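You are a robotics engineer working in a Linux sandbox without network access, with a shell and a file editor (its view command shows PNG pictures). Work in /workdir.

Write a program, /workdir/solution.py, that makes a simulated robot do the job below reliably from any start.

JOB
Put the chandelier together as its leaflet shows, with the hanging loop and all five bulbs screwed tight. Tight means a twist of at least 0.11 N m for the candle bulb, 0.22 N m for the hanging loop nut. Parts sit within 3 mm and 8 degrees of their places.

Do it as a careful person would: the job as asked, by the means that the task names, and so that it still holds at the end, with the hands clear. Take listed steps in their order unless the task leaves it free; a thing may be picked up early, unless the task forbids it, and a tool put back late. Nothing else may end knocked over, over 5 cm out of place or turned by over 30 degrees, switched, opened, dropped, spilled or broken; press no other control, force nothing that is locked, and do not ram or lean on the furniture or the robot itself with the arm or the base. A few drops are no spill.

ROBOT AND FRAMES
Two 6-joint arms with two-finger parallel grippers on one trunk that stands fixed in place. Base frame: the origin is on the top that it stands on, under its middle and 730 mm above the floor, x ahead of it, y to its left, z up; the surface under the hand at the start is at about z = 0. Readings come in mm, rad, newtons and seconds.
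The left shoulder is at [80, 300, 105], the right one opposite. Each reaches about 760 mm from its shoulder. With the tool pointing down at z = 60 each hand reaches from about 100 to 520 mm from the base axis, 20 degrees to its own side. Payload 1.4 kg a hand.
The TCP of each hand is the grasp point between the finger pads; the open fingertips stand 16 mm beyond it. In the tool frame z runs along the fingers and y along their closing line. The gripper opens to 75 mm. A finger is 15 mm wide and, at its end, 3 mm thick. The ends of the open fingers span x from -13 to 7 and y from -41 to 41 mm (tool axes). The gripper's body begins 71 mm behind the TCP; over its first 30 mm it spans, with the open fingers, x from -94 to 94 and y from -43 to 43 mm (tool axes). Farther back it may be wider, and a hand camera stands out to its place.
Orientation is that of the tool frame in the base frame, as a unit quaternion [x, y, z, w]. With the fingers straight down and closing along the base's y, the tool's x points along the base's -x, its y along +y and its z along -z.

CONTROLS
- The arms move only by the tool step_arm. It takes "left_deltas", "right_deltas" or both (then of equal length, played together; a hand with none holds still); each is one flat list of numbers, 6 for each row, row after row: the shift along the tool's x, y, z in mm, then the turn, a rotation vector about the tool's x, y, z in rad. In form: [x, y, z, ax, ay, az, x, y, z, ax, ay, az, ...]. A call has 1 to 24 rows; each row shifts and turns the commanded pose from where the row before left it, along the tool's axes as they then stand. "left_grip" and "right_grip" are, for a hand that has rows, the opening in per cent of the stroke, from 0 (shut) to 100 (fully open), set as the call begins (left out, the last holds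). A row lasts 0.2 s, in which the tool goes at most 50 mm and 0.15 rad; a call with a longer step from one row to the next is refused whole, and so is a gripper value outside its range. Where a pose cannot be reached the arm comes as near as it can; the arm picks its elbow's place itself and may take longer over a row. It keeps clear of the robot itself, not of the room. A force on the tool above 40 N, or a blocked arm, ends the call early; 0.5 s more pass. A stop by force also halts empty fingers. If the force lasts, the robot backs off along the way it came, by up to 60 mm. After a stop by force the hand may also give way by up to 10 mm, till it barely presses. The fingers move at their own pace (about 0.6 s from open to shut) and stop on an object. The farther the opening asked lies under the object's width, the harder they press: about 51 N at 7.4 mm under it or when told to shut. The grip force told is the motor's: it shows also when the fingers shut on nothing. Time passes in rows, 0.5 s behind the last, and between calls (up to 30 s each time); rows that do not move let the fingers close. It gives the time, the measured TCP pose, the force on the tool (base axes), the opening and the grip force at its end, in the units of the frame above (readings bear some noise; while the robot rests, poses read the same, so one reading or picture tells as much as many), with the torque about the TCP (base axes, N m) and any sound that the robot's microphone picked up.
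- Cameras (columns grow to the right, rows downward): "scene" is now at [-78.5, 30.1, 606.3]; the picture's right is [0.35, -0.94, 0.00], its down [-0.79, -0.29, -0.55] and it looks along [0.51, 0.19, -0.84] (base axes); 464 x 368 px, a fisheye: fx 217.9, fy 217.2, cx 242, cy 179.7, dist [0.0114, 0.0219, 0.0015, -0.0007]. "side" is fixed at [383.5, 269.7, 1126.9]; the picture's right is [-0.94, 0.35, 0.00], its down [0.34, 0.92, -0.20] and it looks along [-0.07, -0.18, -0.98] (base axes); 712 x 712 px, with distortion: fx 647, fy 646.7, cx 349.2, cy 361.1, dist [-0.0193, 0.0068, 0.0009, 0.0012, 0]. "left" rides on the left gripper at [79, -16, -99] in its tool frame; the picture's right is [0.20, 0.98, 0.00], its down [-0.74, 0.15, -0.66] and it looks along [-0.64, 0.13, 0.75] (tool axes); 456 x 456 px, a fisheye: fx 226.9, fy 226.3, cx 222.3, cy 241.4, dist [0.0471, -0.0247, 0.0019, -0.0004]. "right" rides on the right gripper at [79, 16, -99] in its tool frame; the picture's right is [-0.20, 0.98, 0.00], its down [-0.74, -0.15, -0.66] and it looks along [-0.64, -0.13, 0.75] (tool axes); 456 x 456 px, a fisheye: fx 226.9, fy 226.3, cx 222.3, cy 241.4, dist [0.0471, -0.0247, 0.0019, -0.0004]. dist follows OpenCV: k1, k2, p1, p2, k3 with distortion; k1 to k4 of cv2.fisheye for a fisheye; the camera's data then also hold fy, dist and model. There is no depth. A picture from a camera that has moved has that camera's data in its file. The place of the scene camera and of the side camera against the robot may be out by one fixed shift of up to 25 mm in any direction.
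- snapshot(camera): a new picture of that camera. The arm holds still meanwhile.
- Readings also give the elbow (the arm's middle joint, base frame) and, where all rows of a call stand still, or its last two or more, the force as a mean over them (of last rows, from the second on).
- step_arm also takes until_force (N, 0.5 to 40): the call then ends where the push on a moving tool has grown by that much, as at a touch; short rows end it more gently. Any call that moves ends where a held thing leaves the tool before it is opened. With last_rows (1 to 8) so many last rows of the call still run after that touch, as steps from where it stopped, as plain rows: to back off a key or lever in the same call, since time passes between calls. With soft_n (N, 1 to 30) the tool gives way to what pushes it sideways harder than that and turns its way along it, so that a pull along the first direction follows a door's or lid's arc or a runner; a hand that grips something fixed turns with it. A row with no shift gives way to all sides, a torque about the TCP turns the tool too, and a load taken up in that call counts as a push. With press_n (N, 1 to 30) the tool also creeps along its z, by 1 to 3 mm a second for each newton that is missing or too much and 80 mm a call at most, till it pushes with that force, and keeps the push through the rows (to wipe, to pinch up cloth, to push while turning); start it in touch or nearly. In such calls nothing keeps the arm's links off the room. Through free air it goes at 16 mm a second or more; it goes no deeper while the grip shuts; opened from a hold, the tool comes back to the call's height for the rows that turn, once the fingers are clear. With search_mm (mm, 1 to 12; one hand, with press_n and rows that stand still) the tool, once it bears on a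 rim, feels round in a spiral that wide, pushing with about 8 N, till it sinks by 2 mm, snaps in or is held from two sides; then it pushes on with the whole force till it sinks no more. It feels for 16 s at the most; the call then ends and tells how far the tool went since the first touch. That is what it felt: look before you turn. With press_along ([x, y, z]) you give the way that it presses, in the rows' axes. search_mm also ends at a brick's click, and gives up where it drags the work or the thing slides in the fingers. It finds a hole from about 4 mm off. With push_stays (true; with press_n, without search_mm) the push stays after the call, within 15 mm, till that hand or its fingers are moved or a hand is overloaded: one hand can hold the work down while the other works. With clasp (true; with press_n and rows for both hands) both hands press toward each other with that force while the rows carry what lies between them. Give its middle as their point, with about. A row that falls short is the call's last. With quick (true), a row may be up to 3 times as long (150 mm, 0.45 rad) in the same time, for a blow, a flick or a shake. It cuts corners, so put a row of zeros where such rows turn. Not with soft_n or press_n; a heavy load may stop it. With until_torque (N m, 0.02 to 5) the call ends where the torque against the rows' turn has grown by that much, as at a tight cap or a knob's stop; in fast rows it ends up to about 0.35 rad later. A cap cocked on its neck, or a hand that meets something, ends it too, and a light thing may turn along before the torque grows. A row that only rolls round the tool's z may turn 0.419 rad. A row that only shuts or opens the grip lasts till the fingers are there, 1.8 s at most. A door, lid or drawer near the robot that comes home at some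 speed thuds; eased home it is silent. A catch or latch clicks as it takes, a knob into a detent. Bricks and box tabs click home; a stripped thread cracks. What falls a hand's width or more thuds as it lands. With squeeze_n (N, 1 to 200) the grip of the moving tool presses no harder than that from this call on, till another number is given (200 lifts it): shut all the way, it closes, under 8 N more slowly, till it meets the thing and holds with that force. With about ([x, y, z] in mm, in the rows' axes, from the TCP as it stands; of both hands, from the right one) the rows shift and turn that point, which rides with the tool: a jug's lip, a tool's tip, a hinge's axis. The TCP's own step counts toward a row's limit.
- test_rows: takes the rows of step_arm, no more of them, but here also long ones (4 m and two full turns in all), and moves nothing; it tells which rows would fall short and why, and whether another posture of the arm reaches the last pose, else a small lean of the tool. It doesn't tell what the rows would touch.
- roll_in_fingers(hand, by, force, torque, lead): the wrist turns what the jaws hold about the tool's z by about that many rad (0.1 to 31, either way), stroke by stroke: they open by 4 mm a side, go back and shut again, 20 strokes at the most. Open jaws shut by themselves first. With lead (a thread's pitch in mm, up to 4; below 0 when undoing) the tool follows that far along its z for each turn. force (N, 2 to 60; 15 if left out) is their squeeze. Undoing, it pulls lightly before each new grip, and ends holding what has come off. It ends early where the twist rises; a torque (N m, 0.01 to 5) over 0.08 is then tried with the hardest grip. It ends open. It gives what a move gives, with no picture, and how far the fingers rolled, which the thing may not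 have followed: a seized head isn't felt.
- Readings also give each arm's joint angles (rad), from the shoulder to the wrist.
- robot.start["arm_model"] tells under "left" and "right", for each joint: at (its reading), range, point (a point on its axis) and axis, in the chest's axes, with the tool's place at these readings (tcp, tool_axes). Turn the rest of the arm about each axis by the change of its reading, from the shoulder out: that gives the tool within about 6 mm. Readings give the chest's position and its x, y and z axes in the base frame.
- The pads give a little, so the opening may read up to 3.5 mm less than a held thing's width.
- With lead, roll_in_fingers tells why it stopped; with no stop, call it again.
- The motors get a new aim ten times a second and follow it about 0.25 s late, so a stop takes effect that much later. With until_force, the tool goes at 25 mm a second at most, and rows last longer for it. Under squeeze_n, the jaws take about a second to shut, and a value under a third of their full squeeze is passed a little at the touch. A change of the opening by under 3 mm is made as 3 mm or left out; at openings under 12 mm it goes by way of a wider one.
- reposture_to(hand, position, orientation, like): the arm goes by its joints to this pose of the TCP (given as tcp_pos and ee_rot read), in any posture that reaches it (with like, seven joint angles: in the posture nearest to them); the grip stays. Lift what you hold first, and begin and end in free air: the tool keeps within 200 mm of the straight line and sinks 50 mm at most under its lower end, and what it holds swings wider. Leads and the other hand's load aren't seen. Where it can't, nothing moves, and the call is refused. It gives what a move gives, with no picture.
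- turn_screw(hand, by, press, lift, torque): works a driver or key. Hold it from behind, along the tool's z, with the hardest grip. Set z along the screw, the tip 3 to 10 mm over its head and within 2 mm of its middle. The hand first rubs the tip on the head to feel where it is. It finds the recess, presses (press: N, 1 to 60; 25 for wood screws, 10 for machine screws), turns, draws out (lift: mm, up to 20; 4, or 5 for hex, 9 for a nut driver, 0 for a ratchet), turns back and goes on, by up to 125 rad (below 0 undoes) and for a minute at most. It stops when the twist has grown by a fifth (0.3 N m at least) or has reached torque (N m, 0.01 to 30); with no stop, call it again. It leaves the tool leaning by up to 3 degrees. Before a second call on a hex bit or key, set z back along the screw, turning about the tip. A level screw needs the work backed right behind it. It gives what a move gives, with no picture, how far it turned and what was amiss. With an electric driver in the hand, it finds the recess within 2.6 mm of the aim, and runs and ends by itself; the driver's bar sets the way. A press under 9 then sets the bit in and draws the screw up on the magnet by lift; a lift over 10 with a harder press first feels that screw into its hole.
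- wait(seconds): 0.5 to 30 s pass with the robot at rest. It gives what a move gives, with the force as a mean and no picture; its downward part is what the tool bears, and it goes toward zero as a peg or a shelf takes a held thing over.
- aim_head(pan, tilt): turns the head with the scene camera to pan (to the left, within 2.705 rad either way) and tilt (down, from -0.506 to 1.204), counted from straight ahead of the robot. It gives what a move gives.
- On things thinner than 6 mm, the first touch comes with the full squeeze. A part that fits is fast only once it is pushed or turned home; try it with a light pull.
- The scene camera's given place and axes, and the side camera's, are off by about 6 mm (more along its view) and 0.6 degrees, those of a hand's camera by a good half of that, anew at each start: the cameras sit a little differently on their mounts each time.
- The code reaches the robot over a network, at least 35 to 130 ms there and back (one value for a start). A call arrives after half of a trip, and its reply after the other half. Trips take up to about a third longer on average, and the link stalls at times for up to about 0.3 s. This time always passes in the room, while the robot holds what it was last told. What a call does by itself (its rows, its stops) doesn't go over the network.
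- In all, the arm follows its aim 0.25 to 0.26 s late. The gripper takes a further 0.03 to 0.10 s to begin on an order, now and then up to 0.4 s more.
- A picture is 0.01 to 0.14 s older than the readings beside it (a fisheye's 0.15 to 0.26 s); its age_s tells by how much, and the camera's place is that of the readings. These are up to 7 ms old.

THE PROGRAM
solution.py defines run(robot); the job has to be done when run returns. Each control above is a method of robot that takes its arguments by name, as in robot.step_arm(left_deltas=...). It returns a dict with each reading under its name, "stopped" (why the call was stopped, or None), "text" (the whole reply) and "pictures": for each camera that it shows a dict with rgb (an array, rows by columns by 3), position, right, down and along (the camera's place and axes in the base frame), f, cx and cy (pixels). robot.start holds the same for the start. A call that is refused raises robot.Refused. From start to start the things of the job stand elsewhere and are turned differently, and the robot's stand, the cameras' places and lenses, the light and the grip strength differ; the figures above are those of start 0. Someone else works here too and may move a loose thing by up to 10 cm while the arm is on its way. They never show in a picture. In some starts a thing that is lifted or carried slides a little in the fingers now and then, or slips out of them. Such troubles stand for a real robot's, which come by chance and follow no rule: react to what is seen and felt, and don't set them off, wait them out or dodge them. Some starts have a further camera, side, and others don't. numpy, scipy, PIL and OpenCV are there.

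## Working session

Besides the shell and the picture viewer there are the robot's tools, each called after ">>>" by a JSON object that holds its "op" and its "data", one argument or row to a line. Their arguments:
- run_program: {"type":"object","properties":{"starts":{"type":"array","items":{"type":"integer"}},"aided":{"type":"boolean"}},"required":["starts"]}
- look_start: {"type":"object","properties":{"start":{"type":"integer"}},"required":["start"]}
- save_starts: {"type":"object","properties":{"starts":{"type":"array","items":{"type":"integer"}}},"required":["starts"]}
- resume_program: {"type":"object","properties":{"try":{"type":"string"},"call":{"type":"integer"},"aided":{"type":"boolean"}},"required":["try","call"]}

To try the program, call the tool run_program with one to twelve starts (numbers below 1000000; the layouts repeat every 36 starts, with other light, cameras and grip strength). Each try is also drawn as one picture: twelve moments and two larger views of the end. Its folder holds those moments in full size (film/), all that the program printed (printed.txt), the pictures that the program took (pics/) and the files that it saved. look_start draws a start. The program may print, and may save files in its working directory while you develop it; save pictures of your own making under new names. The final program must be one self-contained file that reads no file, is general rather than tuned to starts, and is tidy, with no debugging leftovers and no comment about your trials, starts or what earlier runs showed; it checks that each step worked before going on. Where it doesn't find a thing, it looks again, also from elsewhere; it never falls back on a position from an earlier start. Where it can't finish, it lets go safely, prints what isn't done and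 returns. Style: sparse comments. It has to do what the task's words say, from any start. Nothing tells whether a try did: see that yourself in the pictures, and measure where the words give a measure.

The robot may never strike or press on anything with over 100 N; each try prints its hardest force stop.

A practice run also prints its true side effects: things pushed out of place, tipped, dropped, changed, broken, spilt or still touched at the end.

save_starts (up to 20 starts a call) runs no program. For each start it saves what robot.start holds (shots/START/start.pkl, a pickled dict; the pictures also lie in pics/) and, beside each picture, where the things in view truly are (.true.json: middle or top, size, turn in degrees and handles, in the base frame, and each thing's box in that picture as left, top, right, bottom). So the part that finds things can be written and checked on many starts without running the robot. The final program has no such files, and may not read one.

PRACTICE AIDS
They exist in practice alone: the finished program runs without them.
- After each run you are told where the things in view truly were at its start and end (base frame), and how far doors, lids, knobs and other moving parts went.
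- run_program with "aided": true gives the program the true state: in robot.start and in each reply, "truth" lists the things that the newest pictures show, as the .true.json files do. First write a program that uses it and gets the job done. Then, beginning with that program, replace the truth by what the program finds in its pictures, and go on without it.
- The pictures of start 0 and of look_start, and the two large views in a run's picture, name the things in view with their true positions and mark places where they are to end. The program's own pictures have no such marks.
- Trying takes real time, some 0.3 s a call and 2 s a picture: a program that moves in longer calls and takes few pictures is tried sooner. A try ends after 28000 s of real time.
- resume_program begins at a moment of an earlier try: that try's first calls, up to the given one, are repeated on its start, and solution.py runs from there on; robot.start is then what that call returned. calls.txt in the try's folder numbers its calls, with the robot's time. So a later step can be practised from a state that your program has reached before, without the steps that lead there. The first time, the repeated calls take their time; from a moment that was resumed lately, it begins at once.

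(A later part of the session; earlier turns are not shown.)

```bash
cd /workdir; cat src/i_bench.py src/k_plan.py src/l_job.py
```

```text
# ---------------------------------------------------------------- looking round

# Survey poses: reach from the shoulder, bearing toward the middle, height, tilt, roll and turn of the lean.
HIGH_VIEWS = [(230, 45, 290, 42, 0, 0), (330, 15, 300, 50, 0, 30), (330, 15, 300, 50, 75, 0), (330, 50, 310, 50, -50, -25)]
LOW_VIEWS = [(200, 60, 175, 12, 0, 0), (200, 20, 170, 5, 0, 0), (200, -20, 170, 5, 0, 0), (200, -55, 170, 5, 0, 0),
             (350, -20, 180, 18, 0, 0), (350, 10, 200, 25, 0, 0), (400, -10, 200, 30, 86, 0), (280, 10, 200, 20, -86, 0)]
FAR_VIEWS = [(430, 5, 220, 35, 0, 0), (430, -30, 200, 30, 0, 0), (420, 35, 320, 55, 0, 0)]
PARKED = (220, -15, 280, 42, 0, 0)


def survey_pose(side, reach, bearing, height, tilt, roll, lean):
    bearing, roll, lean = -SIDES[side] * np.radians([bearing, roll, lean])
    point = shoulder(side) * [1, 1, 0] + [reach * np.cos(bearing), reach * np.sin(bearing), height]
    return tool_pose(point, bearing + lean, np.radians(tilt), roll)


class Bench:
    """What the robot knows of the work top, and how it looks and gets about there."""

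    def __init__(self, robot):
        self.arms = {side: Arm(robot, side) for side in SIDES}
        self.est = Estimate(self.arms)
        self.frame, self.board = self.est.frame, self.est.board
        self.loose, self.furniture = [], []
        for side in SIDES:
            view = View(robot.start["pictures"][side])
            self.tint(self.arms[side], view)
            self.est.find_mount(side, view)
        self.robot_things = [Thing(MAST, EYE, margin=8)] + [
            Thing(STAND, shift(shoulder(side) * [1, 1, 0]), margin=3) for side in SIDES]

    def other(self, arm):
        return self.arms["left" if arm.side == "right" else "right"]

    def things(self, arm=None, without=None):
        """All that an arm has to keep clear of."""
        out = self.robot_things + self.furniture + self.loose + list(self.est.mounted)
        if self.frame in self.est.landmarks:
            out.append(self.frame)
        if self.board in self.est.landmarks:
            out += self.est.jig
        if arm:
            out += self.other(arm).body(margin=22)
        return [t for t in out if t is not without]

    def allow_touch(self, depth):
        """Lets the fingers graze the board and the loose parts."""
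        for thing in (*self.loose, *self.est.jig):
            thing.margin = {"slab": -1.5 - depth, "peg": -depth / 4}.get(thing.kind, -depth)

    def cargo(self, arm):
        part = self.est.part
        return apply(inverse(arm.tool) @ part.pose, SKINS[part.kind][::2]) if self.est.holder == arm.side else ()

    def go(self, arm, tool, opening=None):
        """Takes the tool to a pose round all that is in the way."""
        goal, room = arm.joints(tool)
        if room < 0:
            raise Stuck("out of reach")
        self.make_room(arm, goal)
        route = arm.route(goal, self.things(arm), self.cargo(arm), opening)
        if route is None and self.park(self.other(arm)):
            route = arm.route(goal, self.things(arm), self.cargo(arm), opening)
        if route is None:
            raise Stuck("no free way")
        options = {} if opening is None else {arm.side + "_grip": 100 * opening / STROKE}
        if not arm.move(route, 30 if self.est.holder == arm.side else 42, **options):
            raise Stuck("the arm was stopped")
        self.est.set()

    def make_room(self, arm, postures, margin=25):
        if arm.clearance(postures, self.other(arm).body(), table=False).min() < margin:
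            self.park(self.other(arm))

    @staticmethod
    def parking(arm):
        return arm.joints(survey_pose(arm.side, *PARKED))[0]

    def park(self, arm):
        """Tells whether the arm moved."""
        goal = self.parking(arm)
        route = abs(goal - arm.posture).max() > 0.15 and arm.route(goal, self.things(arm), self.cargo(arm))
        return bool(route) and arm.move(route)

    def snap(self, arm):
        view = arm.snap()
        view.other_arm = self.other(arm).body()
        self.est.travel(arm.side)
        self.est.pose_view(view)
        self.tint(arm, view)
        return view

    @staticmethod
    def tint(arm, view):
        """Gives a view its camera's colour of the work top."""
        if len(arm.woods) < 12 and (wood := view.wood_colour()) is not None:
            arm.woods.append(wood)
        view.wood = np.median(arm.woods, 0) if arm.woods else USUAL_WOOD

    def track(self, view):
        """Takes in a picture. Tells whether it shows the followed part where it was thought to be."""
        est, others = self.est, self.loose + self.furniture

        def lacks(fit, shape, least, points):
            share, count = fit.support(shape)
            return share < least and count > points

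        fit = est.trial(view, others)
        if lacks(fit, FRAME, 0.42, 100) or lacks(fit, BOARD, 0.2, 150):
            before = est.x.copy(), est.cov.copy()
            for remedy in range(3):
                est.doubt_arm(view.side, 5 * (remedy == 0))
                est.doubt(self.frame, 10 * (remedy == 1))
                if remedy == 2:
                    self.seek_frame(view)
                again = est.trial(view, others)
                note("retry", remedy, fit.support(FRAME), again.support(FRAME), fit.support(BOARD), again.support(BOARD))
                if again.support(FRAME)[0] > 0.45 or again.support()[0] > fit.support()[0] + 0.15:
                    fit = again
                    break
            else:
                est.cov = before[1]
                est.set(before[0])
                est.pose_view(view)
                return False
        seen = est.part is not None and not lacks(fit, est.part.shape, 0.3, -1)
        if est.part and lacks(fit, est.part.shape, 0.3, 25):
            before = est.cov.copy()
            est.doubt_part(5, 0.25)
            again = est.trial(view, others)
            note("retry part", fit.support(est.part.shape), again.support(est.part.shape))
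            seen = not lacks(again, est.part.shape, 0.33, 25)
            if not seen:
                record(self, view, again)
                est.cov = before
                return False
            fit = again
        est.accept(view, fit)
        record(self, view, fit)
        return seen

    def look(self, arm):
        return self.track(self.snap(arm))

    def seek_frame(self, view):
        plan = Plan([view], np.array([18.0, 45, 75, 110, 140]))
        spots = plan_points(0)
        allowed = (spots[..., 0] > 170) & (spots[..., 0] < 620) & (abs(spots[..., 1]) < 380)
        place = plan.best_place(FRAME, [BRONZE, BLACK], BOARD_TOP, np.arange(18) * np.pi / 45, allowed, (8, 20))
        if self.frame in self.est.landmarks:
            known = self.est.x[Estimate.PLACES["frame"]][2]
            place[2] = known + wrap((place[2] - known) * 5) / 5
        self.est.put(self.frame, place, 20)

    def survey_views(self, poses, scatter=0.0):
        for arm in self.arms.values():
            for pose in poses:
                tool = survey_pose(arm.side, *(pose + scatter * RANDOM.normal(0, (25, 8, 4, 2, 8, 8))))
                q, room = arm.joints(tool)
                if room > 0.01 and arm.clearance(q, self.things(arm), STROKE)[0] > 20:
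                    self.go(arm, tool, STROKE)
                    yield self.snap(arm)
            self.park(arm)

    def recall(self, views):
        """Goes through earlier pictures again."""
        now = {side: (arm.q, arm.strain, arm.opening) for side, arm in self.arms.items()}
        for view in views:
            arm = self.arms[view.side]
            arm.q, arm.strain, arm.opening = view.state
            view.wood = np.median(arm.woods, 0)
            self.est.travel(view.side)
            self.track(view)
        for side, arm in self.arms.items():
            arm.q, arm.strain, arm.opening = now[side]
            self.est.travel(side)

    def survey(self):
        """Calibrates the arms on the frame and the board, and finds the parts."""
        for arm in self.arms.values():
            raised = arm.joints(shift(0, 0, 25) @ arm.tool)[0]
            arm.move([raised, self.parking(arm)])
        views = []
        for view in itertools.chain(self.survey_views(HIGH_VIEWS), self.survey_views(LOW_VIEWS)):
            if not views:
                self.seek_frame(view)
            self.track(view)
            views.append(view)
        self.furniture = [find_leaflet(views, [self.frame])]
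        self.furniture[0].margin = 10
        plan = Plan(views, np.array([24.0]), [self.frame])
        near = norm(plan_points(0) - self.frame.pose[:3, 3], axis=-1) < 200
        self.est.put(self.board, plan.best_place(BOARD, [PINE], BOARD_TOP, np.linspace(-0.3, 0.3, 31), near), 4)
        self.recall(views)
        self.find_loose(views, False)
        return views

    def find_loose(self, views, tumbled):
        """Keeps the loose parts that still show in these views, and searches for the others."""
        known = [self.frame, *self.furniture, *self.est.mounted]
        for part in list(self.loose):
            others = known + [p for p in self.loose if p is not part]
            score, found = best_fit(part.kind, [part.pose], nearest_views(views, part.centre, others, 4), others)
            part.pose = found.pose
            if score < 0.33:
                self.loose.remove(part)
        known += self.loose
        wanted = {kind: count - sum(t.kind == kind for t in known) for kind, count in COUNTS.items()}
        self.loose += find_parts(views, self.board, {k: n for k, n in wanted.items() if n > 0}, known, tumbled)


# ---------------------------------------------------------------- what to take next

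EASY, DETOUR = 4.5, 2.5


class Planner:
    """Works out the next pick toward filling a seat."""

    def __init__(self, bench):
        self.bench, self.arms, self.things = bench, list(bench.arms.values()), bench.things()

    def without(self, part):
        return [t for t in self.things if t is not part]

    def rests(self, part, shun=None):
        """Free places to put a part down, in each way that it can rest."""
        board, things = self.bench.board, self.without(part)
        spots = np.mgrid[180:561:20, -500:501:20, :1].reshape(3, -1).T.astype(float)
        high = on_board(board, spots, -45)
        spots[high, 2] = BOARD_TOP
        spots = spots[high | ~on_board(board, spots, 55)]
        others = [t for t in things + [shun] * bool(shun) if t.kind != "slab"]
        room = np.min([t.distance(spots + h * UP) for t in others for h in (10, 60)], 0)
        room = np.minimum(room, 110) - 0.02 * norm(spots - part.centre, axis=1)
        out = []
        for _ in range(8):
            spot = spots[room.argmax()]
            if room.max() < 50:
                break
            room[norm(spots - spot, axis=1) < 110] = 0
            for T, headings in attitudes(part.kind, False):
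                count = 12 if T[2, 2] < 0.5 else min(len(headings), 4)
                out += [Seat(part.kind, board, inverse(board.pose) @ shift(spot) @ R @ T)
                        for R in turn(2, np.arange(count) * (np.pi / 6 if count > 4 else np.pi / 4))]
        if part.kind == "bulb":
            holders = [Seat("bulb", board, shift(x, y, HOLDER_TOP - 11), 11) for x, y in PEGS[0][1]]
            out += [seat for seat in holders if all(t.distance(seat.pose(25)[:3, 3]) > 25 for t in self.bench.loose)]
        return out

    def taking(self, arm, kind, pose, things, onward):
        """The cost of each grip on a part at this pose, with what follows."""
        costs = [pick_efforts(arm, kind, T, things, onward < np.inf)[0].min(1) for T in flips(kind, pose)]
        return np.min(costs, 0) + onward

    def first_grips(self, part, things):
        return {arm: self.taking(arm, part.kind, part.pose, things, 0 * GRIPS[part.kind].costs) for arm in self.arms}

    def relay(self, part, onwards=None, shun=None):
        """The best way to put a part down elsewhere, given what each grip will cost from there."""
        kind, things, grips = part.kind, self.without(part), GRIPS[part.kind]
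        first, options = self.first_grips(part, self.things), []
        for rest in self.rests(part, shun) if min(map(min, first.values())) < np.inf else []:
            lying = things + [Thing(part.shape, rest.pose())]
            later = min(self.taking(arm, kind, rest.pose(), lying, onward).min()
                        for arm, onward in onwards.items()) if onwards else 0
            for arm, cost in first.items():
                if later + cost.min() < min((o[0] for o in options), default=np.inf) + 1:
                    placing = seat_efforts(arm, rest, grips.poses, grips.widths, things, cost[:, None] < np.inf)[0]
                    placing = placing.min(1) + later + 0.5 * (rest.local[2, 2] < 0.5)
                    options.append(((cost + placing).min(), arm, rest, placing))
        for cost, arm, rest, placing in sorted(options, key=lambda o: o[0])[:6]:
            if cost < np.inf and (pick := best_pick(arm, part, rest, self.things, placing)):
                pick.cost += DETOUR
                return pick
        return None

    def blocker(self, part):
        """The neighbour that is most in the way of gripping a part, if any is."""
        def cost_without(gone):
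            return min(30, *map(min, self.first_grips(part, [t for t in self.things if t not in gone]).values()))

        gaps = {t: t.distance(apply(part.pose, SKINS[part.kind])).min() for t in self.bench.loose if t is not part}
        near = sorted((t for t in gaps if gaps[t] < 80), key=gaps.get)
        return min(near, key=lambda t: cost_without([t])) if cost_without(near) < cost_without([]) - 3 else None

    def choose(self, seat, detours):
        """A pick for this seat; or, if that isn't easy, one that makes it easier. None if there is none."""
        parts, grips = [p for p in self.bench.loose if p.kind == seat.kind], GRIPS[seat.kind]
        onwards = {arm: seat_efforts(arm, seat, grips.poses, grips.widths, self.things)[0].min(1) for arm in self.arms}
        easy = min(map(min, onwards.values())) + EASY
        if easy == np.inf:
            return None
        best = cheapest(best_pick(arm, part, seat, self.things, onwards[arm]) for arm in self.arms for part in parts)
        if best and (best.cost < easy or not detours):
            return best
        for part in sorted(parts, key=lambda p: min(map(min, self.first_grips(p, self.things).values()))):
            best = cheapest([best, self.relay(part, onwards)])
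            if best and best.cost < easy + DETOUR:
                return best
        for part in [best.part] if best else parts:
            if (other := self.blocker(part)) and (pick := self.relay(other, shun=part)):
                return pick if not best or pick.cost + 2 < best.cost else best
        return best


# ---------------------------------------------------------------- the job

ATTEMPTS = 4
INSPECTED = ("foot", "vase", "ball", "neck", "loop")


class Job(Hands):

    def seats(self):
        """The places of the parts, in the leaflet's order."""
        out, z = [], HUB_TOP
        for kind in INSPECTED:
            out.append(Seat(kind, self.frame, shift(0, 0, z), STEM_TOP - z))
            z += SKINS[kind][:, 2].max()
        spots = [apply(turn(2, k * 0.4 * np.pi), (ARM_SPAN, 0, 0)) for k in range(5)]
        spots.sort(key=lambda p: -apply(self.frame.pose, p)[0])
        for kind, z in (("cup", COLLAR_TOP), ("sleeve", COLLAR_TOP + 2.7), ("bulb", SOCKET_TOP - 11)):
            out += [Seat(kind, self.frame, shift(x, y, z), SOCKET_TOP - z) for x, y, _ in spots]
        return out

    def close_ups(self, target):
        """Two pictures of a spot from different sides."""
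        self.est.follow(None)
        arm, views = self.arms["left" if target[1] > 0 else "right"], []
        self.park(self.other(arm))
        for side in (-0.8, 0.8):
            across = apply(turn(2, side), unit((target - shoulder(arm.side)) * [1, 1, 0]))
            tool = vantage(arm, target + 10 * UP, across, self.things(arm), (120, 160, 220), (0.7, 1.2, 2))
            if tool is not None:
                self.go(arm, tool, STROKE)
                views.append(self.snap(arm))
                self.track(views[-1])
        return views

    def inspect(self, part):
        """Makes out from close by how a part lies."""
        views, others = self.close_ups(part.centre), self.things(without=part)
        if not views:
            return
        score, found = best_fit(part.kind, [part.pose] + all_attitudes(part), views, others)
        note("inspect", part.kind, score, offset(part.pose, found.pose), np.degrees(np.arccos(found.axis[2])))
        if score < 0.2:
            self.loose.remove(part)
            raise Stuck(f"the {part.kind} isn't where it was")
        part.pose = found.pose

    def take_stock(self):
        """Looks over the work top anew for the parts that aren't on the frame."""
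        self.est.follow(None)
        views = list(self.survey_views(LOW_VIEWS + FAR_VIEWS, 1.0))
        self.recall(views)
        self.find_loose(views, True)

    def find_on(self, seat):
        """Looks whether a part is on its seat already, and if so follows it."""
        views = self.close_ups(apply(seat.pose(), SHAPES[seat.kind].centre))
        spins = turn(2, np.arange(4 if seat.kind == "loop" else 1) * np.pi / 4)
        poses = [seat.pose(height) @ R for height in np.arange(0, seat.depth, 7) for R in spins]
        score, part = best_fit(seat.kind, poses, views, self.things())
        note("find on", score, offset(seat.pose(), part.pose))
        if score > 0.25 and norm(offset(seat.pose(), part.pose)[:2]) < 4:
            self.est.follow(part, "frame", 0.5, 0.02)
            return part
        return None

    def free_hands(self):
        """Puts down what is held and takes both hands out of the way."""
        est = self.est
        for arm in self.arms.values():
            if self.holds(arm):
                self.set_aside(arm)
        est.follow(None)
        for arm in self.arms.values():
            opening = max(arm.opening, min(arm.opening + 14, STROKE), 40)
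            if arm.clearance(arm.posture, self.things(), opening)[0] < 20 or arm.grip == 0:
                self.let_go(arm, opening)
        for arm in self.arms.values():
            self.park(arm)

    def set_aside(self, arm):
        part = self.est.part
        hold = inverse(part.pose) @ arm.tool
        rests = {rest: seat_efforts(arm, rest, hold[None], arm.opening + 2, self.things())[0].min()
                 for rest in Planner(self).rests(part)}
        self.slide(arm, shift(0, 0, 15) @ arm.tool, 10, False)
        self.put_down(arm, min(rests, key=rests.get))

    def next_pick(self, seat, detours):
        parts = [p for p in self.loose if p.kind == seat.kind]
        if not parts:
            raise Stuck(f"no {seat.kind} in sight")
        if seat.kind in INSPECTED:
            self.inspect(parts[0])
        for depth in (0, 3, 6):
            self.allow_touch(depth)
            if pick := Planner(self).choose(seat, detours):
                note("PICK", pick.part.kind, pick.arm.side, pick.cost, "direct" if pick.seat is seat else "relay", depth,
                     pick.part.centre, np.degrees(np.arctan2(-pick.hold[2, 0], -pick.hold[2, 2])))
                return pick
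        raise Stuck("no way to grip it and put it on")

    def fetch(self, seat):
        """Gets a part onto a seat, by way of other places if need be."""
        for detours in (True, True, True, False, False):
            try:
                pick = self.next_pick(seat, detours)
                self.take(pick)
            finally:
                self.allow_touch(0)
            if pick.seat is seat:
                return self.mount(pick.arm, seat)
            self.put_down(pick.arm, pick.seat)
        raise Stuck("no good grip")

    def fill(self, seat):
        """Tells whether the seat could be filled."""
        for attempt in range(ATTEMPTS):
            try:
                if attempt:
                    self.free_hands()
                    if part := self.find_on(seat):
                        self.finish(part, seat)
                        return True
                    self.take_stock()
                self.fetch(seat)
                return True
            except Stuck as trouble:
                print(f"{seat.kind}: {trouble}")
                note("TROUBLE", trouble)
        return False

    def finish(self, part, seat):
        """Brings home a part that is on its seat already."""
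        if seat.screwed:
            return self.screw(None, seat)
        if self.height(seat) > 2.8:
            self.est.follow(None)
            self.loose.append(part)
            return self.fetch(seat)
        self.est.follow(None)
        self.fix(part, seat)
```

```bash
cd /workdir; cat src/j_hands.py; cat dev/hooks.py dev/r_full.py dev/r_a.py dev/mk.sh dev/show.py dev/sol.py
```

```text
# ---------------------------------------------------------------- taking, placing and screwing

STANDOFF = 42.0
FINE = np.array([0.35, 0.35, 1.0, 0.012, 0.012, 0.1])
COARSE = np.array([0.7, 0.7, 0.7, 0.03, 0.03, 0.03])

# Per screwed kind: the height of the grip for turning, the squeeze and the twist for tightening.
TURNING = {"bulb": (43, 30, 0.16), "loop": (19, 50, 0.3)}
LEAD = 2.4 / (2 * np.pi)
NEARLY_HOME = 0.9


class Hands(Bench):

    def slide(self, arm, tool, speed=15.0, free=True):
        """Takes the tool straight to a pose."""
        line = arm.line(tool)
        self.make_room(arm, line, 2)
        done = arm.move(line, speed, free)
        self.est.set()
        if not done:
            raise Stuck("the arm was stopped")

    def settle(self, part):
        """Stands a part exactly upright on the top under it if it nearly is. Tells whether it was."""
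        points = apply(part.pose, SKINS[part.kind])
        over = on_board(self.board, points)
        ground = BOARD_TOP * over.any()
        if part.kind == "cup" and abs(points[:, 2].min() - ground - 8) < 3:
            ground += 8
        if abs(part.axis[2]) < 0.994 or over.any() != over.all() or abs(points[:, 2].min() - ground) > 4:
            return False
        axis = UP * np.sign(part.axis[2])
        part.pose = moved(part, part.pose, np.r_[0, 0, 0, np.cross(part.axis, axis)])
        part.pose = shift(0, 0, ground - apply(part.pose, SKINS[part.kind])[:, 2].min()) @ part.pose
        return True

    def close_in(self, arm, goal):
        """Corrects the open hand's pose by sight for as long as that helps. goal() gives the pose."""
        last = np.inf
        for _ in range(4):
            self.look(arm)
            error = offset(arm.tool, goal())
            size = norm(error / COARSE)
            note("grasp error", error)
            if size < 2.2 or 4.5 > size > 0.85 * last or not arm.adjust(arm.tool[:3, 3], error, COARSE, False):
                break
            last = size

    def take(self, pick):
        """Picks a part up."""
        arm, part, est, grips = pick.arm, pick.part, self.est, GRIPS[pick.part.kind]
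        part.pose = pick.pose
        est.follow(None)
        self.go(arm, shift(STANDOFF * pick.way_in) @ pick.pose @ pick.hold, pick.opening)
        est.follow(part, None, *(((2.5, 2.5, 0.5), 0.01) if self.settle(part) else (2.5, 0.1)))
        for distance in (14, 0):
            if not self.look(arm):
                raise Stuck(f"the {part.kind} isn't where it was")
            note("take", distance, offset(pick.pose, part.pose))
            pick.pose = part.pose
            if distance and not pick.find_ways(self.things()):
                raise Stuck("no room to grip")
            self.slide(arm, shift(distance * pick.way_in) @ part.pose @ pick.hold, free=distance > 0)
        self.close_in(arm, lambda: part.pose @ pick.hold)
        arm.set_grip(0, grips.squeeze)
        note("width", arm.opening, pick.width)
        if abs(arm.opening - pick.width + 1) > 4:
            raise Stuck("the grip missed")
        self.loose.remove(part)
        part.pose = shift(-arm.tool[:3, 1] * apply(inverse(arm.tool) @ part.pose, part.shape.centre)[1]) @ part.pose
        est.follow(part, arm.side, 1.0, 0.06)
        self.slide(arm, shift(STANDOFF * pick.way_up) @ arm.tool)
        self.check_hold(arm, [arm])
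        note("in hand", untwist(inverse(pick.hold) @ inverse(part.pose) @ arm.tool))

    def holds(self, arm):
        return self.est.holder == arm.side and arm.opening > GRIPS[self.est.part.kind].widths.min() - 10

    def check_hold(self, arm, eyes):
        if not any([self.look(eye) for eye in eyes]) or not self.holds(arm):
            raise Stuck(f"the {self.est.part.kind} has slipped")

    def let_go(self, arm, opening):
        """Opens the fingers and draws them back."""
        arm.set_grip(opening)
        way, _ = way_out(arm, arm.tool, self.things(), opening)
        self.slide(arm, shift(STANDOFF * way) @ arm.tool, 20)

    def watch(self, arm, target, tools):
        """Posts the other camera where it sees what this arm's own can't. Gives the arms that then see the target."""
        other = self.other(arm)
        sight = target - (tools[0] @ arm.mount)[:3, 3]
        things = self.things() + [t for q in arm.joints(np.array(tools))[0] for t in arm.body(q, 8)]
        tool = vantage(other, target, unit(np.cross(UP, sight)), things + arm.body(margin=8))
        route = tool is not None and other.route(other.joints(tool)[0], self.things(other))
        if not route:
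            self.park(other)
            return [arm]
        if norm(offset(other.tool, tool)) > 1:
            other.move(route)
        note("watch", norm(target - (tool @ other.mount)[:3, 3]))
        return [other, arm]

    def misfit(self, goal):
        """The shift and turn that bring the followed part to a pose, apart from a turn about its axis."""
        part = self.est.part
        return np.r_[goal[:3, 3] - part.pose[:3, 3], np.cross(part.axis, goal[:3, 2])]

    def height(self, seat):
        return -self.misfit(seat.pose())[2]

    def bring(self, arm, goal, speed, free):
        """Takes the held part straight to a pose."""
        part = self.est.part
        self.slide(arm, nudged(part.pose, self.misfit(goal)) @ inverse(part.pose) @ arm.tool, speed, free)

    def enter(self, arm, eyes, seat):
        """Lines the held part up with the mouth of its seat and lets it in."""
        est, pressed = self.est, False
        for _ in range(30):
            self.check_hold(arm, eyes)
            error = self.misfit(seat.mouth)
            height, aside, lean = -error[2], norm(error[:2]), norm(error[3:])
            note("enter", error[:3], error[3:5] * 1000, est.x[72:75])
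            if height < -2.3 and aside < 2.5:
                return
            if pressed or height < 0.3:
                want = 2.5
            elif height < 4.5 and aside < 0.55 and lean < 0.035:
                want = -5.5
            else:
                want = np.clip(height, 1.5, 2.5) if height < 12 else 7.0
            goal = seat.pose(seat.depth + want)
            if want > 0 and height < 12 and not arm.adjust(est.part.pose[:3, 3], self.misfit(goal), FINE, height > 1.5):
                want = -5.5
            pressed = want < 0
            if pressed or height >= 12:
                self.bring(arm, seat.pose(seat.depth + want), 8 if pressed else 15, not pressed)
            est.doubt_part(*((0.5, 0.03) if pressed else (0.05, 0.002)))
            est.doubt(self.frame, 0.5 if pressed else 0.02)
        raise Stuck("it doesn't go in")

    def put_on(self, arm, seat):
        """Carries the held part to its seat and lowers it; gives the arms that watch."""
        est, part = self.est, self.est.part
        hold = inverse(part.pose) @ arm.tool
        cost, release = (x[0] for x in seat_efforts(arm, seat, hold[None], arm.opening + 2, self.things()))
        k = cost.argmin()
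        if cost[k] == np.inf:
            raise Stuck("it is held the wrong way")
        tools = [seat.pose(height) @ HEADINGS[k] @ hold for height in (seat.depth + 20, release[k])]
        note("put on", cost[k], "release", release[k])
        self.go(arm, tools[0])
        est.doubt_part(0.4, 0.02)
        eyes = self.watch(arm, seat.mouth[:3, 3], tools) if seat.base is self.frame else [arm]
        if not seat.depth:
            self.check_hold(arm, eyes)
            self.bring(arm, seat.pose(-1), 8, False)
            return eyes
        self.enter(arm, eyes, seat)
        height = seat.depth
        while height > release[k] + 2 and not seat.screwed:
            height = max(release[k], height - 45)
            self.bring(arm, seat.pose(height), 10, False)
            est.doubt_part(0.5, 0.03)
            est.doubt(self.frame, 1.0)
            seen = [self.look(eye) for eye in eyes]
            note("lower", height, self.misfit(seat.pose(height)) * [1, 1, 1, 1e3, 1e3, 0], seen, est.x[72:75])
        return eyes

    def put_down(self, arm, rest):
        est, part = self.est, self.est.part
        self.put_on(arm, rest)
        est.follow(None)
        self.loose.append(part)
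        self.let_go(arm, widened(arm.opening + 2, WIDE))
        est.follow(part, None, 2.5, 0.15)
        if not self.look(arm):
            raise Stuck(f"the {part.kind} has rolled away")
        note("put down", offset(rest.pose(), part.pose))
        est.follow(None)

    def mount(self, arm, seat):
        """Puts the held part on the frame and sees that it has come home."""
        est, part = self.est, self.est.part
        eyes = self.put_on(arm, seat)
        if seat.screwed:
            return self.screw(arm, seat)
        est.follow(None)
        self.fix(part, seat)
        self.let_go(arm, widened(arm.opening + 2, NARROW + 2))
        del est.mounted[part]
        est.doubt(self.frame, 1.0)
        est.follow(part, "frame", (0.6, 0.6, 1.5), 0.03)
        seen = [self.look(eye) for eye in eyes]
        note("seated", self.misfit(seat.pose()), seen)
        if not any(seen) or norm(self.misfit(seat.pose())[:3]) > 2.8:
            raise Stuck("it hasn't come home")
        est.follow(None)
        self.fix(part, seat)

    def fix(self, part, seat):
        local = inverse(seat.pose()) @ part.pose
        self.est.mounted[part] = seat.local @ turn(2, np.arctan2(local[1, 0], local[0, 0]))
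        self.est.set()

    def swings(self, arm, seat, tilts, headings):
        """Tool poses for turning the followed part."""
        return seat.pose(max(self.height(seat), 0)) @ turn(2, headings) @ hold_at(TURNING[seat.kind][0], tilts)

    def best_swing(self, arm, seat):
        """The longest clockwise stroke that an arm has on the followed part: its angle, tilt and first heading."""
        tilts, headings = np.radians(np.arange(20, 76, 5)), np.arange(72) * np.pi / 36
        tools = self.swings(arm, seat, tilts[:, None], headings)
        cost = effort(arm, tools, self.things() + self.other(arm).body(self.parking(self.other(arm))), 52)
        angles = swing_counts(cost < 4) * np.pi / 36
        if seat.kind == "loop":
            # The fingers have to meet either the nut or both sides of the ring.
            angles[abs(abs(tools[..., :3, 1] @ self.est.part.pose[:3, 0]) - 0.56) < 0.23] = 0
        i, j = np.unravel_index((angles - 0.02 * np.minimum(cost, 99) - 0.1 * abs(tilts[:, None] - 0.85)).argmax(), cost.shape)
        return angles[i, j], tilts[i], headings[j]

    def regrip(self, arm, seat, may_swap):
        """Takes a new hold for turning; gives the arm that has it."""
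        est, opening = self.est, 54
        options = {a: self.best_swing(a, seat) for a in self.arms.values() if a is arm or may_swap}
        new = max(options, key=lambda a: options[a][0] * (1.35 if a is arm else 1))
        angle, tilt, heading = options[new]
        note("regrip", new.side, np.degrees(options[new]))
        if angle < 0.3:
            raise Stuck("no room to turn it")
        way = None
        if arm:
            arm.set_grip(opening)
            now = inverse(seat.pose()) @ arm.tool
            first = np.arctan2(-now[2, 0], -now[2, 2]), heading - (heading - np.arctan2(-now[0, 1], now[1, 1]) + 1.5) % (2 * np.pi) + 1.5
            way = self.swings(arm, seat, *np.linspace(first, (tilt, heading), 20).T)
        if new is arm and effort(arm, way[2:], self.things(arm), opening).max() < np.inf:
            arm.move(arm.joints(way)[0], 13)
        else:
            tool = self.swings(new, seat, tilt, heading)
            self.loose.append(est.part)
            try:
                if arm:
                    self.let_go(arm, opening)
                self.park(self.other(new))
                way, _ = way_out(new, tool, self.things(), opening)
                self.go(new, shift(STANDOFF * way) @ tool, opening)
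            finally:
                self.loose.remove(est.part)
            for distance in (14, 0):
                self.look(new)
                self.slide(new, shift(distance * way) @ self.swings(new, seat, tilt, heading))
        est.doubt(self.frame, 0.5)
        est.doubt_part(0.2, 0.02)
        self.close_in(new, lambda: self.swings(new, seat, tilt, heading))
        new.set_grip(0, self.squeeze(seat))
        note("width", new.opening)
        if new.opening < 15:
            raise Stuck(f"the {seat.kind} has come off")
        return new

    def squeeze(self, seat):
        return TURNING[seat.kind][1] if self.height(seat) < 3 else GRIPS[seat.kind].squeeze

    def room_to_turn(self, arm, seat):
        axis, angles = seat.pose(), np.arange(1, 40) * 0.08
        cost = effort(arm, axis @ turn(2, -angles) @ inverse(axis) @ arm.tool, self.things(arm), arm.opening + 4)
        return 0.08 * np.argmax(np.r_[cost, 99] > 6)

    def stroke(self, arm, seat, angle, speed, sink=0.0, **options):
        """Turns the gripped part clockwise. Gives whether it went all the way, and how far the frame came along."""
        est, part, start, yaw = self.est, self.est.part, arm.tool, self.frame.pose
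        share, axis = np.linspace(0, 1, int(angle / 0.12) + 2)[1:], seat.pose()
        tools = shift(0, 0, -(LEAD * angle + sink) * share) @ axis @ turn(2, -angle * share) @ inverse(axis) @ start
        done = arm.move(arm.joints(tools)[0], speed, False, **options)
        turned = -offset(start, arm.tool)[5]
        part.pose = shift(0, 0, -np.clip(self.height(seat), 0, LEAD * max(turned, 0))) @ part.pose @ turn(2, -turned)
        est.follow(part, "frame", (0.3, 0.3, 0.4), (0.02, 0.02, 0.15))
        est.doubt(self.frame, 3.0)
        seen = self.look(arm)
        dragged = -offset(yaw, self.frame.pose)[5]
        note("stroke", done, "%.0f/%.0f" % (np.degrees(turned), np.degrees(angle)), "height", self.height(seat), "dragged",
             np.degrees(dragged), seen, self.misfit(seat.pose())[:2], est.x[72:75], arm.reply[arm.side + "_moment"], arm.opening)
        return done, dragged

    def screw(self, arm, seat):
        """Turns the followed part home and tightens it. arm holds it, if any does."""
        est, part, twist_limit = self.est, self.est.part, TURNING[seat.kind][2]
        est.follow(part, "frame", 0.4, 0.03)
        if arm:
            self.park(self.other(arm))
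        total, idle, resisted = 0.0, 0.0, False
        for _ in range(200):
            room = self.room_to_turn(arm, seat) if arm else 0
            if room < 0.25:
                arm = self.regrip(arm, seat, arm is None or total > 2.5)
                room = max(self.room_to_turn(arm, seat), 0.25)
            height = self.height(seat)
            free = (height - NEARLY_HOME) / LEAD
            if free > 0.3:
                self.stroke(arm, seat, min(room, free), 13, 0.5 if total else 2.0)
                total += min(room, free)
                if total * LEAD > seat.depth - height + 4:
                    raise Stuck("the thread doesn't take")
                continue
            if arm.squeeze < self.squeeze(seat):
                arm.set_grip(0, self.squeeze(seat))
            angle = 0.12 if resisted else min(room, 0.3)
            done, dragged = self.stroke(arm, seat, angle, 3, until_torque=twist_limit)
            if dragged > 0.04 or resisted and not done:
                break
            resisted, idle = not done, idle + angle
            if idle > 9:
                raise Stuck("it doesn't get tight")
        est.follow(None)
        self.fix(part, seat)
        self.let_go(arm, 54)
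# development hooks: appended after the source
import pickle,io,time,os,sys
np.set_printoptions(precision=2,suppress=True,linewidth=170)
LOG=dict(calls=0,views=0,clock=0,t0=time.process_time())
def note(*a):
    def f(x):
        if isinstance(x,(float,np.floating)): return '%.2f'%x
        if isinstance(x,tuple): return '('+' '.join(map(f,x))+')'
        return str(x)
    line=' '.join([f"[{LOG['calls']} {LOG['clock']:.0f}s]",*map(f,a)])
    with open('log.txt','a') as out: print(line,file=out)
    if a[0] in ('FAILED',): print(line,flush=True)
def _static():
    out={}
    def add(name,s):
        out[name]=s
        if isinstance(s,Group):
            for i,(m,_,_) in enumerate(s.members): add(f'{name}.{i}',m)
    for k,v in list(globals().items()):
        if isinstance(v,(Lathe,Tube,Block,Group)) and k.isupper(): add(k,v)
    for k,v in SHAPES.items(): add('S'+k,v)
    for k,v in FINGERS.items(): add(f'F{k}',v)
    return out
STATIC=_static(); IDS={id(v):k for k,v in STATIC.items()}
class _P(pickle.Pickler):
    def persistent_id(s,o):
        if isinstance(o,Proxy): return 'robot'
        if isinstance(o,type) and globals().get(o.__name__) is o and o.__module__==Thing.__module__: return 'C:'+o.__name__
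        return IDS.get(id(o))
def dump(o,path):
    with open(path,'wb') as f: _P(f).dump(o)
def undump(path,robot=None):
    class U(pickle.Unpickler):
        def persistent_load(s,k): return robot if k=='robot' else globals()[k[2:]] if k.startswith('C:') else STATIC[k]
    with open(path,'rb') as f: return U(f).load()
def slim(view):
    v=View.__new__(View); v.__dict__={k:x for k,x in view.__dict__.items() if k!='chances'}; return v
def start_no(): return int(os.getcwd().split('start')[-1].split('_')[0])
def record(bench,view,fit):
    if not LOG.get('save'): return
    est=bench.est; LOG['views']+=1; n=LOG['calls']
    v=slim(view); v.rgb=cv2.imencode('.png',view.rgb)[1]
    sup={k:fit.support(s) for k,s in (('frame',FRAME),('board',BOARD),('part',est.part.shape if est.part else HUB))}
    with open('views.pkl','ab') as f: _P(f).dump(dict(n=n,view=v,part=est.part,frame=est.frame,mounted=list(est.mounted),loose=bench.loose,sup=sup,x=est.x))
class Proxy:
    def __init__(s,robot): s._r=robot; s.start=robot.start; s.Refused=robot.Refused
    def __getattr__(s,name):
        f=getattr(s._r,name)
        def call(**k):
            r=f(**k); LOG['calls']+=1; LOG['clock']=r.get('clock',LOG['clock'])
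            if name!='snapshot':
                with open('texts.txt','a') as out: print(LOG['calls'],name,{a:b for a,b in k.items() if 'deltas' not in a},r.get('text'),file=out)
            if r.get('stopped'): note('STOPPED',name,r['stopped'])
            for l in r.get('text','').splitlines():
                if name!='snapshot' and not l.startswith(('left_','right_','clock','chest','head')) and 'joints allow' not in l and not l.startswith('stop'): note('TEXT',l[:200])
            return r
        return call
def _key(r): return '%.1f %s'%(r['clock'],np.round(r['right_joint angles'][:2]+r['left_joint angles'][:2],2).tolist())
def checkpoint(job,label=''):
    for a in job.arms.values(): a.reply={k:v for k,v in a.reply.items() if k!='pictures'}
    dump(job,f"ck_{LOG['calls']}.pkl"); note('checkpoint',label,'cpu %.0f'%(time.process_time()-LOG['t0']))
def resume(robot,*options):
    """options: (run, call, clock); the one whose clock fits is taken"""
    run,call,_=min(options,key=lambda o:abs(o[2]-robot.start['clock'])); print('resumed',run,call,robot.start['clock'])
    LOG['calls']=call; b=undump(f'/workdir/runs/{run}/ck_{call}.pkl',robot)
    fixup(b,run)
    return b
def fixup(b,run):
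    for a in b.arms.values(): a.__dict__.setdefault('unsure',np.zeros(6,bool)); a.__dict__.setdefault('squeeze',200)
    if int(run[:3])<20:
        for p in b.loose:
            if p.kind=='loop': p.pose=p.pose@turn(2,-np.pi/2)
        for k,t in enumerate(b.est.jig): t.kind='peg' if k else 'slab'
    return b
_move=Arm.move
def _traced(self,postures,speed=40.0,free=True,**o):
    p0,a0,b0=self.posture,self.aim.copy(),self.band.copy(); n=LOG['calls']; r=_move(self,postures,speed,free,**o); g=np.array(postures[-1])
    e=offset(self.base@forward(self.side,g),self.tool); f=lambda x:' '.join('%5.0f'%v for v in x*1000)
    with open('moves.txt','a') as out: print('%4d %s v%2.0f %s| q %s | go %s | miss %s | lag %s | band %s | mm %s'%(LOG['calls'],self.side[0],speed,'F' if free else 'c',' '.join('%5.2f'%v for v in g),f(g-p0),f(self.posture-g),f(self.aim-self.q),' '.join('%2.0f'%v for v in b0*1000),e[:3].round(1)),self.reply.get(self.side+'_ft_force'),file=out)
    return r
Arm.move=_traced
def work(b,first=0,only=None,limit=1e9):
    dead=set()
    for k,seat in enumerate(b.order):
        if k<first or only and k not in only or (seat.kind in INSPECTED and 'column' in dead): continue
        if LOG['clock']>limit: break
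        b.at=k; checkpoint(b,'SEAT %d %s'%(k,seat.kind))
        if not b.fill(seat):
            note('FAILED',k,seat.kind); dead.add('column' if seat.kind in INSPECTED else seat.kind+str(k))
            try: b.free_hands()
            except Stuck as e: note('free_hands',e)
            if len(dead)>2: break
    b.free_hands(); checkpoint(b,'END')
def guarded(robot,f):
    import traceback
    robot=Proxy(robot); LOG['save']=True
    try: f(robot)
    except Exception: traceback.print_exc(file=sys.stdout)
def fresh(robot):
    b=Job(robot); b.survey(); b.order=b.seats(); note('found',{k:n for k in COUNTS if (n:=sum(p.kind==k for p in b.loose))!=COUNTS[k]}); return b
def run(robot):
    global ATTEMPTS; ATTEMPTS=2
    guarded(robot,lambda r: work(fresh(r),only={3:[0,1,2,3,4],5:[0,1,2,3,4],7:[5,7,9,10,12,14,15],8:[5,6,8,10,11,13,16]}[start_no()]))
#!/bin/sh
# dev build: source + hooks + the given run() file
cd /workdir && cat src/*.py dev/hooks.py dev/r_full.py "$1" > solution.py && python3 -m py_compile solution.py && rm -rf __pycache__
from rep import *
# show.py run start first last [half]
run,start,a,b=map(int,sys.argv[1:5]); half=float(sys.argv[5]) if len(sys.argv)>5 else 70
R=[r for r in records(run,start) if a<=r['n']<=b]; ims=[]; lab=[]
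for r in R:
    v=opened(r); p=r['part']; th=[r['frame']]+[p]*bool(p); o=th+r['mounted']+r['loose']
    ims.append(draw(v,th,p.centre if p and half else None,half,size=320,others=o,spacing=4)); lab.append('%d %s f%.2f p%.2f'%(r['n'],v.side[0],r['sup']['frame'][0],r['sup']['part'][0]))
montage(ims,min(5,len(ims)),'a',labels=lab)
import glob,pickle,sys,time
sys.path.insert(0,'/workdir/dev')
_src=''.join(open(f).read() for f in sorted(glob.glob('/workdir/src/*.py')))+'\n'+open('/workdir/dev/hooks.py').read()
open('/workdir/dev/_all.py','w').write(_src)
exec(compile(_src,'/workdir/dev/_all.py','exec'))
from util import montage,bright,rundir,log
np.set_printoptions(precision=2,suppress=True,linewidth=170)
def draw(view,things,centre=None,half=None,size=450,others=(),gamma=.7,flip=True,spacing=3.0,colours=None):
    if centre is None: c=np.array([228.,228]); half=228
    else:
        c=view.project(np.asarray(centre,float)); half=half/norm(centre-view.eye)*227
    s=size/(2*half); sg=-1 if flip else 1
    M=np.array([[sg*s,0,size/2-sg*s*c[0]],[0,sg*s,size/2-sg*s*c[1]]])
    im=bright(cv2.warpAffine(view.rgb,M,(size,size),flags=cv2.INTER_CUBIC),gamma)
    for k,t in enumerate(things):
        p,n,cr,f=outline_in(view,t,others,spacing)
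        for u,x in zip(view.project(p)@M[:,:2].T+M[:,2],cr):
            cv2.circle(im,tuple(np.rint(u*8).astype(int)),8 if size>1.5*2*half else 4,(colours[k] if colours else (0,255,255) if x else (255,0,0)),-1,cv2.LINE_AA,3)
    return im
def records(run,start=None):
    out=[]
    with open(rundir(run,start)+'/views.pkl','rb') as f:
        class U(pickle.Unpickler):
            def persistent_load(s,k): return globals()[k[2:]] if k.startswith('C:') else STATIC[k]
        while True:
            try: out.append(U(f).load())
            except EOFError: return out
def opened(r):
    v=r['view']
    if v.rgb.ndim<3: v.rgb=cv2.imdecode(v.rgb,1)
    return v
```

```bash
cd /workdir; ls runs | tail -8; cat dev/util.py | head -60; sed -n 1,140p runs/020_start5/log.txt | cut -c1-170
```

```text
019_start6
019_start7
019_start8
019_start9
020_start3
020_start5
020_start7
020_start8
import sys; sys.path.insert(0,'/workdir/dev')
from kin import *; from cam import *
np.set_printoptions(precision=3,suppress=True,linewidth=170)
import glob
def rundir(n,start=None): return sorted(glob.glob(f'/workdir/runs/{int(n):03d}_start{"*" if start is None else start}'))[0]
def log(n): return pickle.load(open(rundir(n)+'/log.pkl','rb'))
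def montage(ims,cols,name,scale=1,labels=None):
    ims=[cv2.resize(np.ascontiguousarray(i),None,fx=scale,fy=scale,interpolation=cv2.INTER_CUBIC if scale>1 else cv2.INTER_AREA) if scale!=1 else np.array(i) for i in ims]
    h=max(i.shape[0] for i in ims); w=max(i.shape[1] for i in ims)
    M=np.zeros((h*((len(ims)+cols-1)//cols),w*cols,3),np.uint8)
    for k,i in enumerate(ims):
        if labels is not None: cv2.putText(i,str(labels[k]),(3,16),0,.55,(255,255,0),1,cv2.LINE_AA)
        M[k//cols*h:k//cols*h+i.shape[0],k%cols*w:k%cols*w+i.shape[1]]=i
    cv2.imwrite(f'/workdir/view/{name}.png',M[...,::-1])
def rays(c,uv):
    uv=np.asarray(uv,float); a=(uv[...,0]-c['cx'])/c['f']; b=(uv[...,1]-c['cy'])/c['fy']
    td=np.hypot(a,b)+1e-12; t=td.copy(); k=c['dist']
    for _ in range(6):
        t2=t*t; t=t-(t*(1+t2*(k[0]+t2*(k[1]+t2*(k[2]+t2*k[3]))))-td)/(1+t2*(3*k[0]+t2*(5*k[1]+t2*(7*k[2]+9*t2*k[3]))))
    return np.stack([a/td*np.sin(t),b/td*np.sin(t),np.cos(t)],-1)
def campose(c):
    U,_,V=np.linalg.svd(np.stack([c['right'],c['down'],c['along']],1)); return pose(U@V,c['position'])
def withpose(c,T): return dict(c,position=T[:3,3],right=T[:3,0],down=T[:3,1],along=T[:3,2])
def shots(n):
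    out=[]
    for l in log(n):
        if l['name']=='snapshot':
            k=l['k']['camera']; out.append(dict(l['r']['pictures'][k],cam=k,last=l['last'],cmd=l['cmd'],n=l['n']))
    return out
def look(c,p,half=50,n=300,up=(0,0,1)):
    "pinhole view centred on p, spanning +-half mm at p"
    p=np.asarray(p,float); z=p-c['position']; z=z/np.linalg.norm(z); x=np.cross(z,up); x/=np.linalg.norm(x); y=np.cross(z,x)
    g=np.linspace(-half,half,n); uv=project(c,p+g[None,:,None]*x+g[:,None,None]*y).astype(np.float32)
    return cv2.remap(np.ascontiguousarray(c['rgb']),uv[...,0],uv[...,1],cv2.INTER_CUBIC)
def bright(im,g=.6): return (255*(im/255.)**g).astype(np.uint8)
def tri(cs,uvs):
    A=np.zeros((3,3)); b=np.zeros(3)
    for c,uv in zip(cs,uvs):
        d=campose(c)[:3,:3]@rays(c,uv); M=np.eye(3)-np.outer(d,d); A+=M; b+=M@c['position']
    return np.linalg.solve(A,b)
def plane(c,o,u,v,hu,hv,res=.2,grid=10):
    a=np.arange(hu[0],hu[1],res); b=np.arange(hv[1],hv[0],-res)
    uv=project(c,np.asarray(o,float)+a[None,:,None]*np.asarray(u)+b[:,None,None]*np.asarray(v)).astype(np.float32)
    im=bright(cv2.remap(np.ascontiguousarray(c['rgb']),uv[...,0],uv[...,1],cv2.INTER_CUBIC),.65)
    if grid:
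        for x in np.arange(np.ceil(hu[0]/grid)*grid,hu[1],grid):
            for y in np.arange(np.ceil(hv[0]/grid)*grid,hv[1],grid):
                cv2.circle(im,(int(round((x-hu[0])/res)),int(round((hv[1]-y)/res))),2 if x==0 or y==0 else 1,(255,0,0) if x==0 or y==0 else (0,80,255),-1)
    return im
def sideview(c,o,hu,hv,res=.2,grid=10):
    d=np.array(o,float)-c['position']; u=np.cross(d,[0,0,1]); return plane(c,o,u/np.linalg.norm(u),[0,0,1],hu,hv,res,grid)sed: can't read runs/020_start5/log.txt: No such file or directory
```

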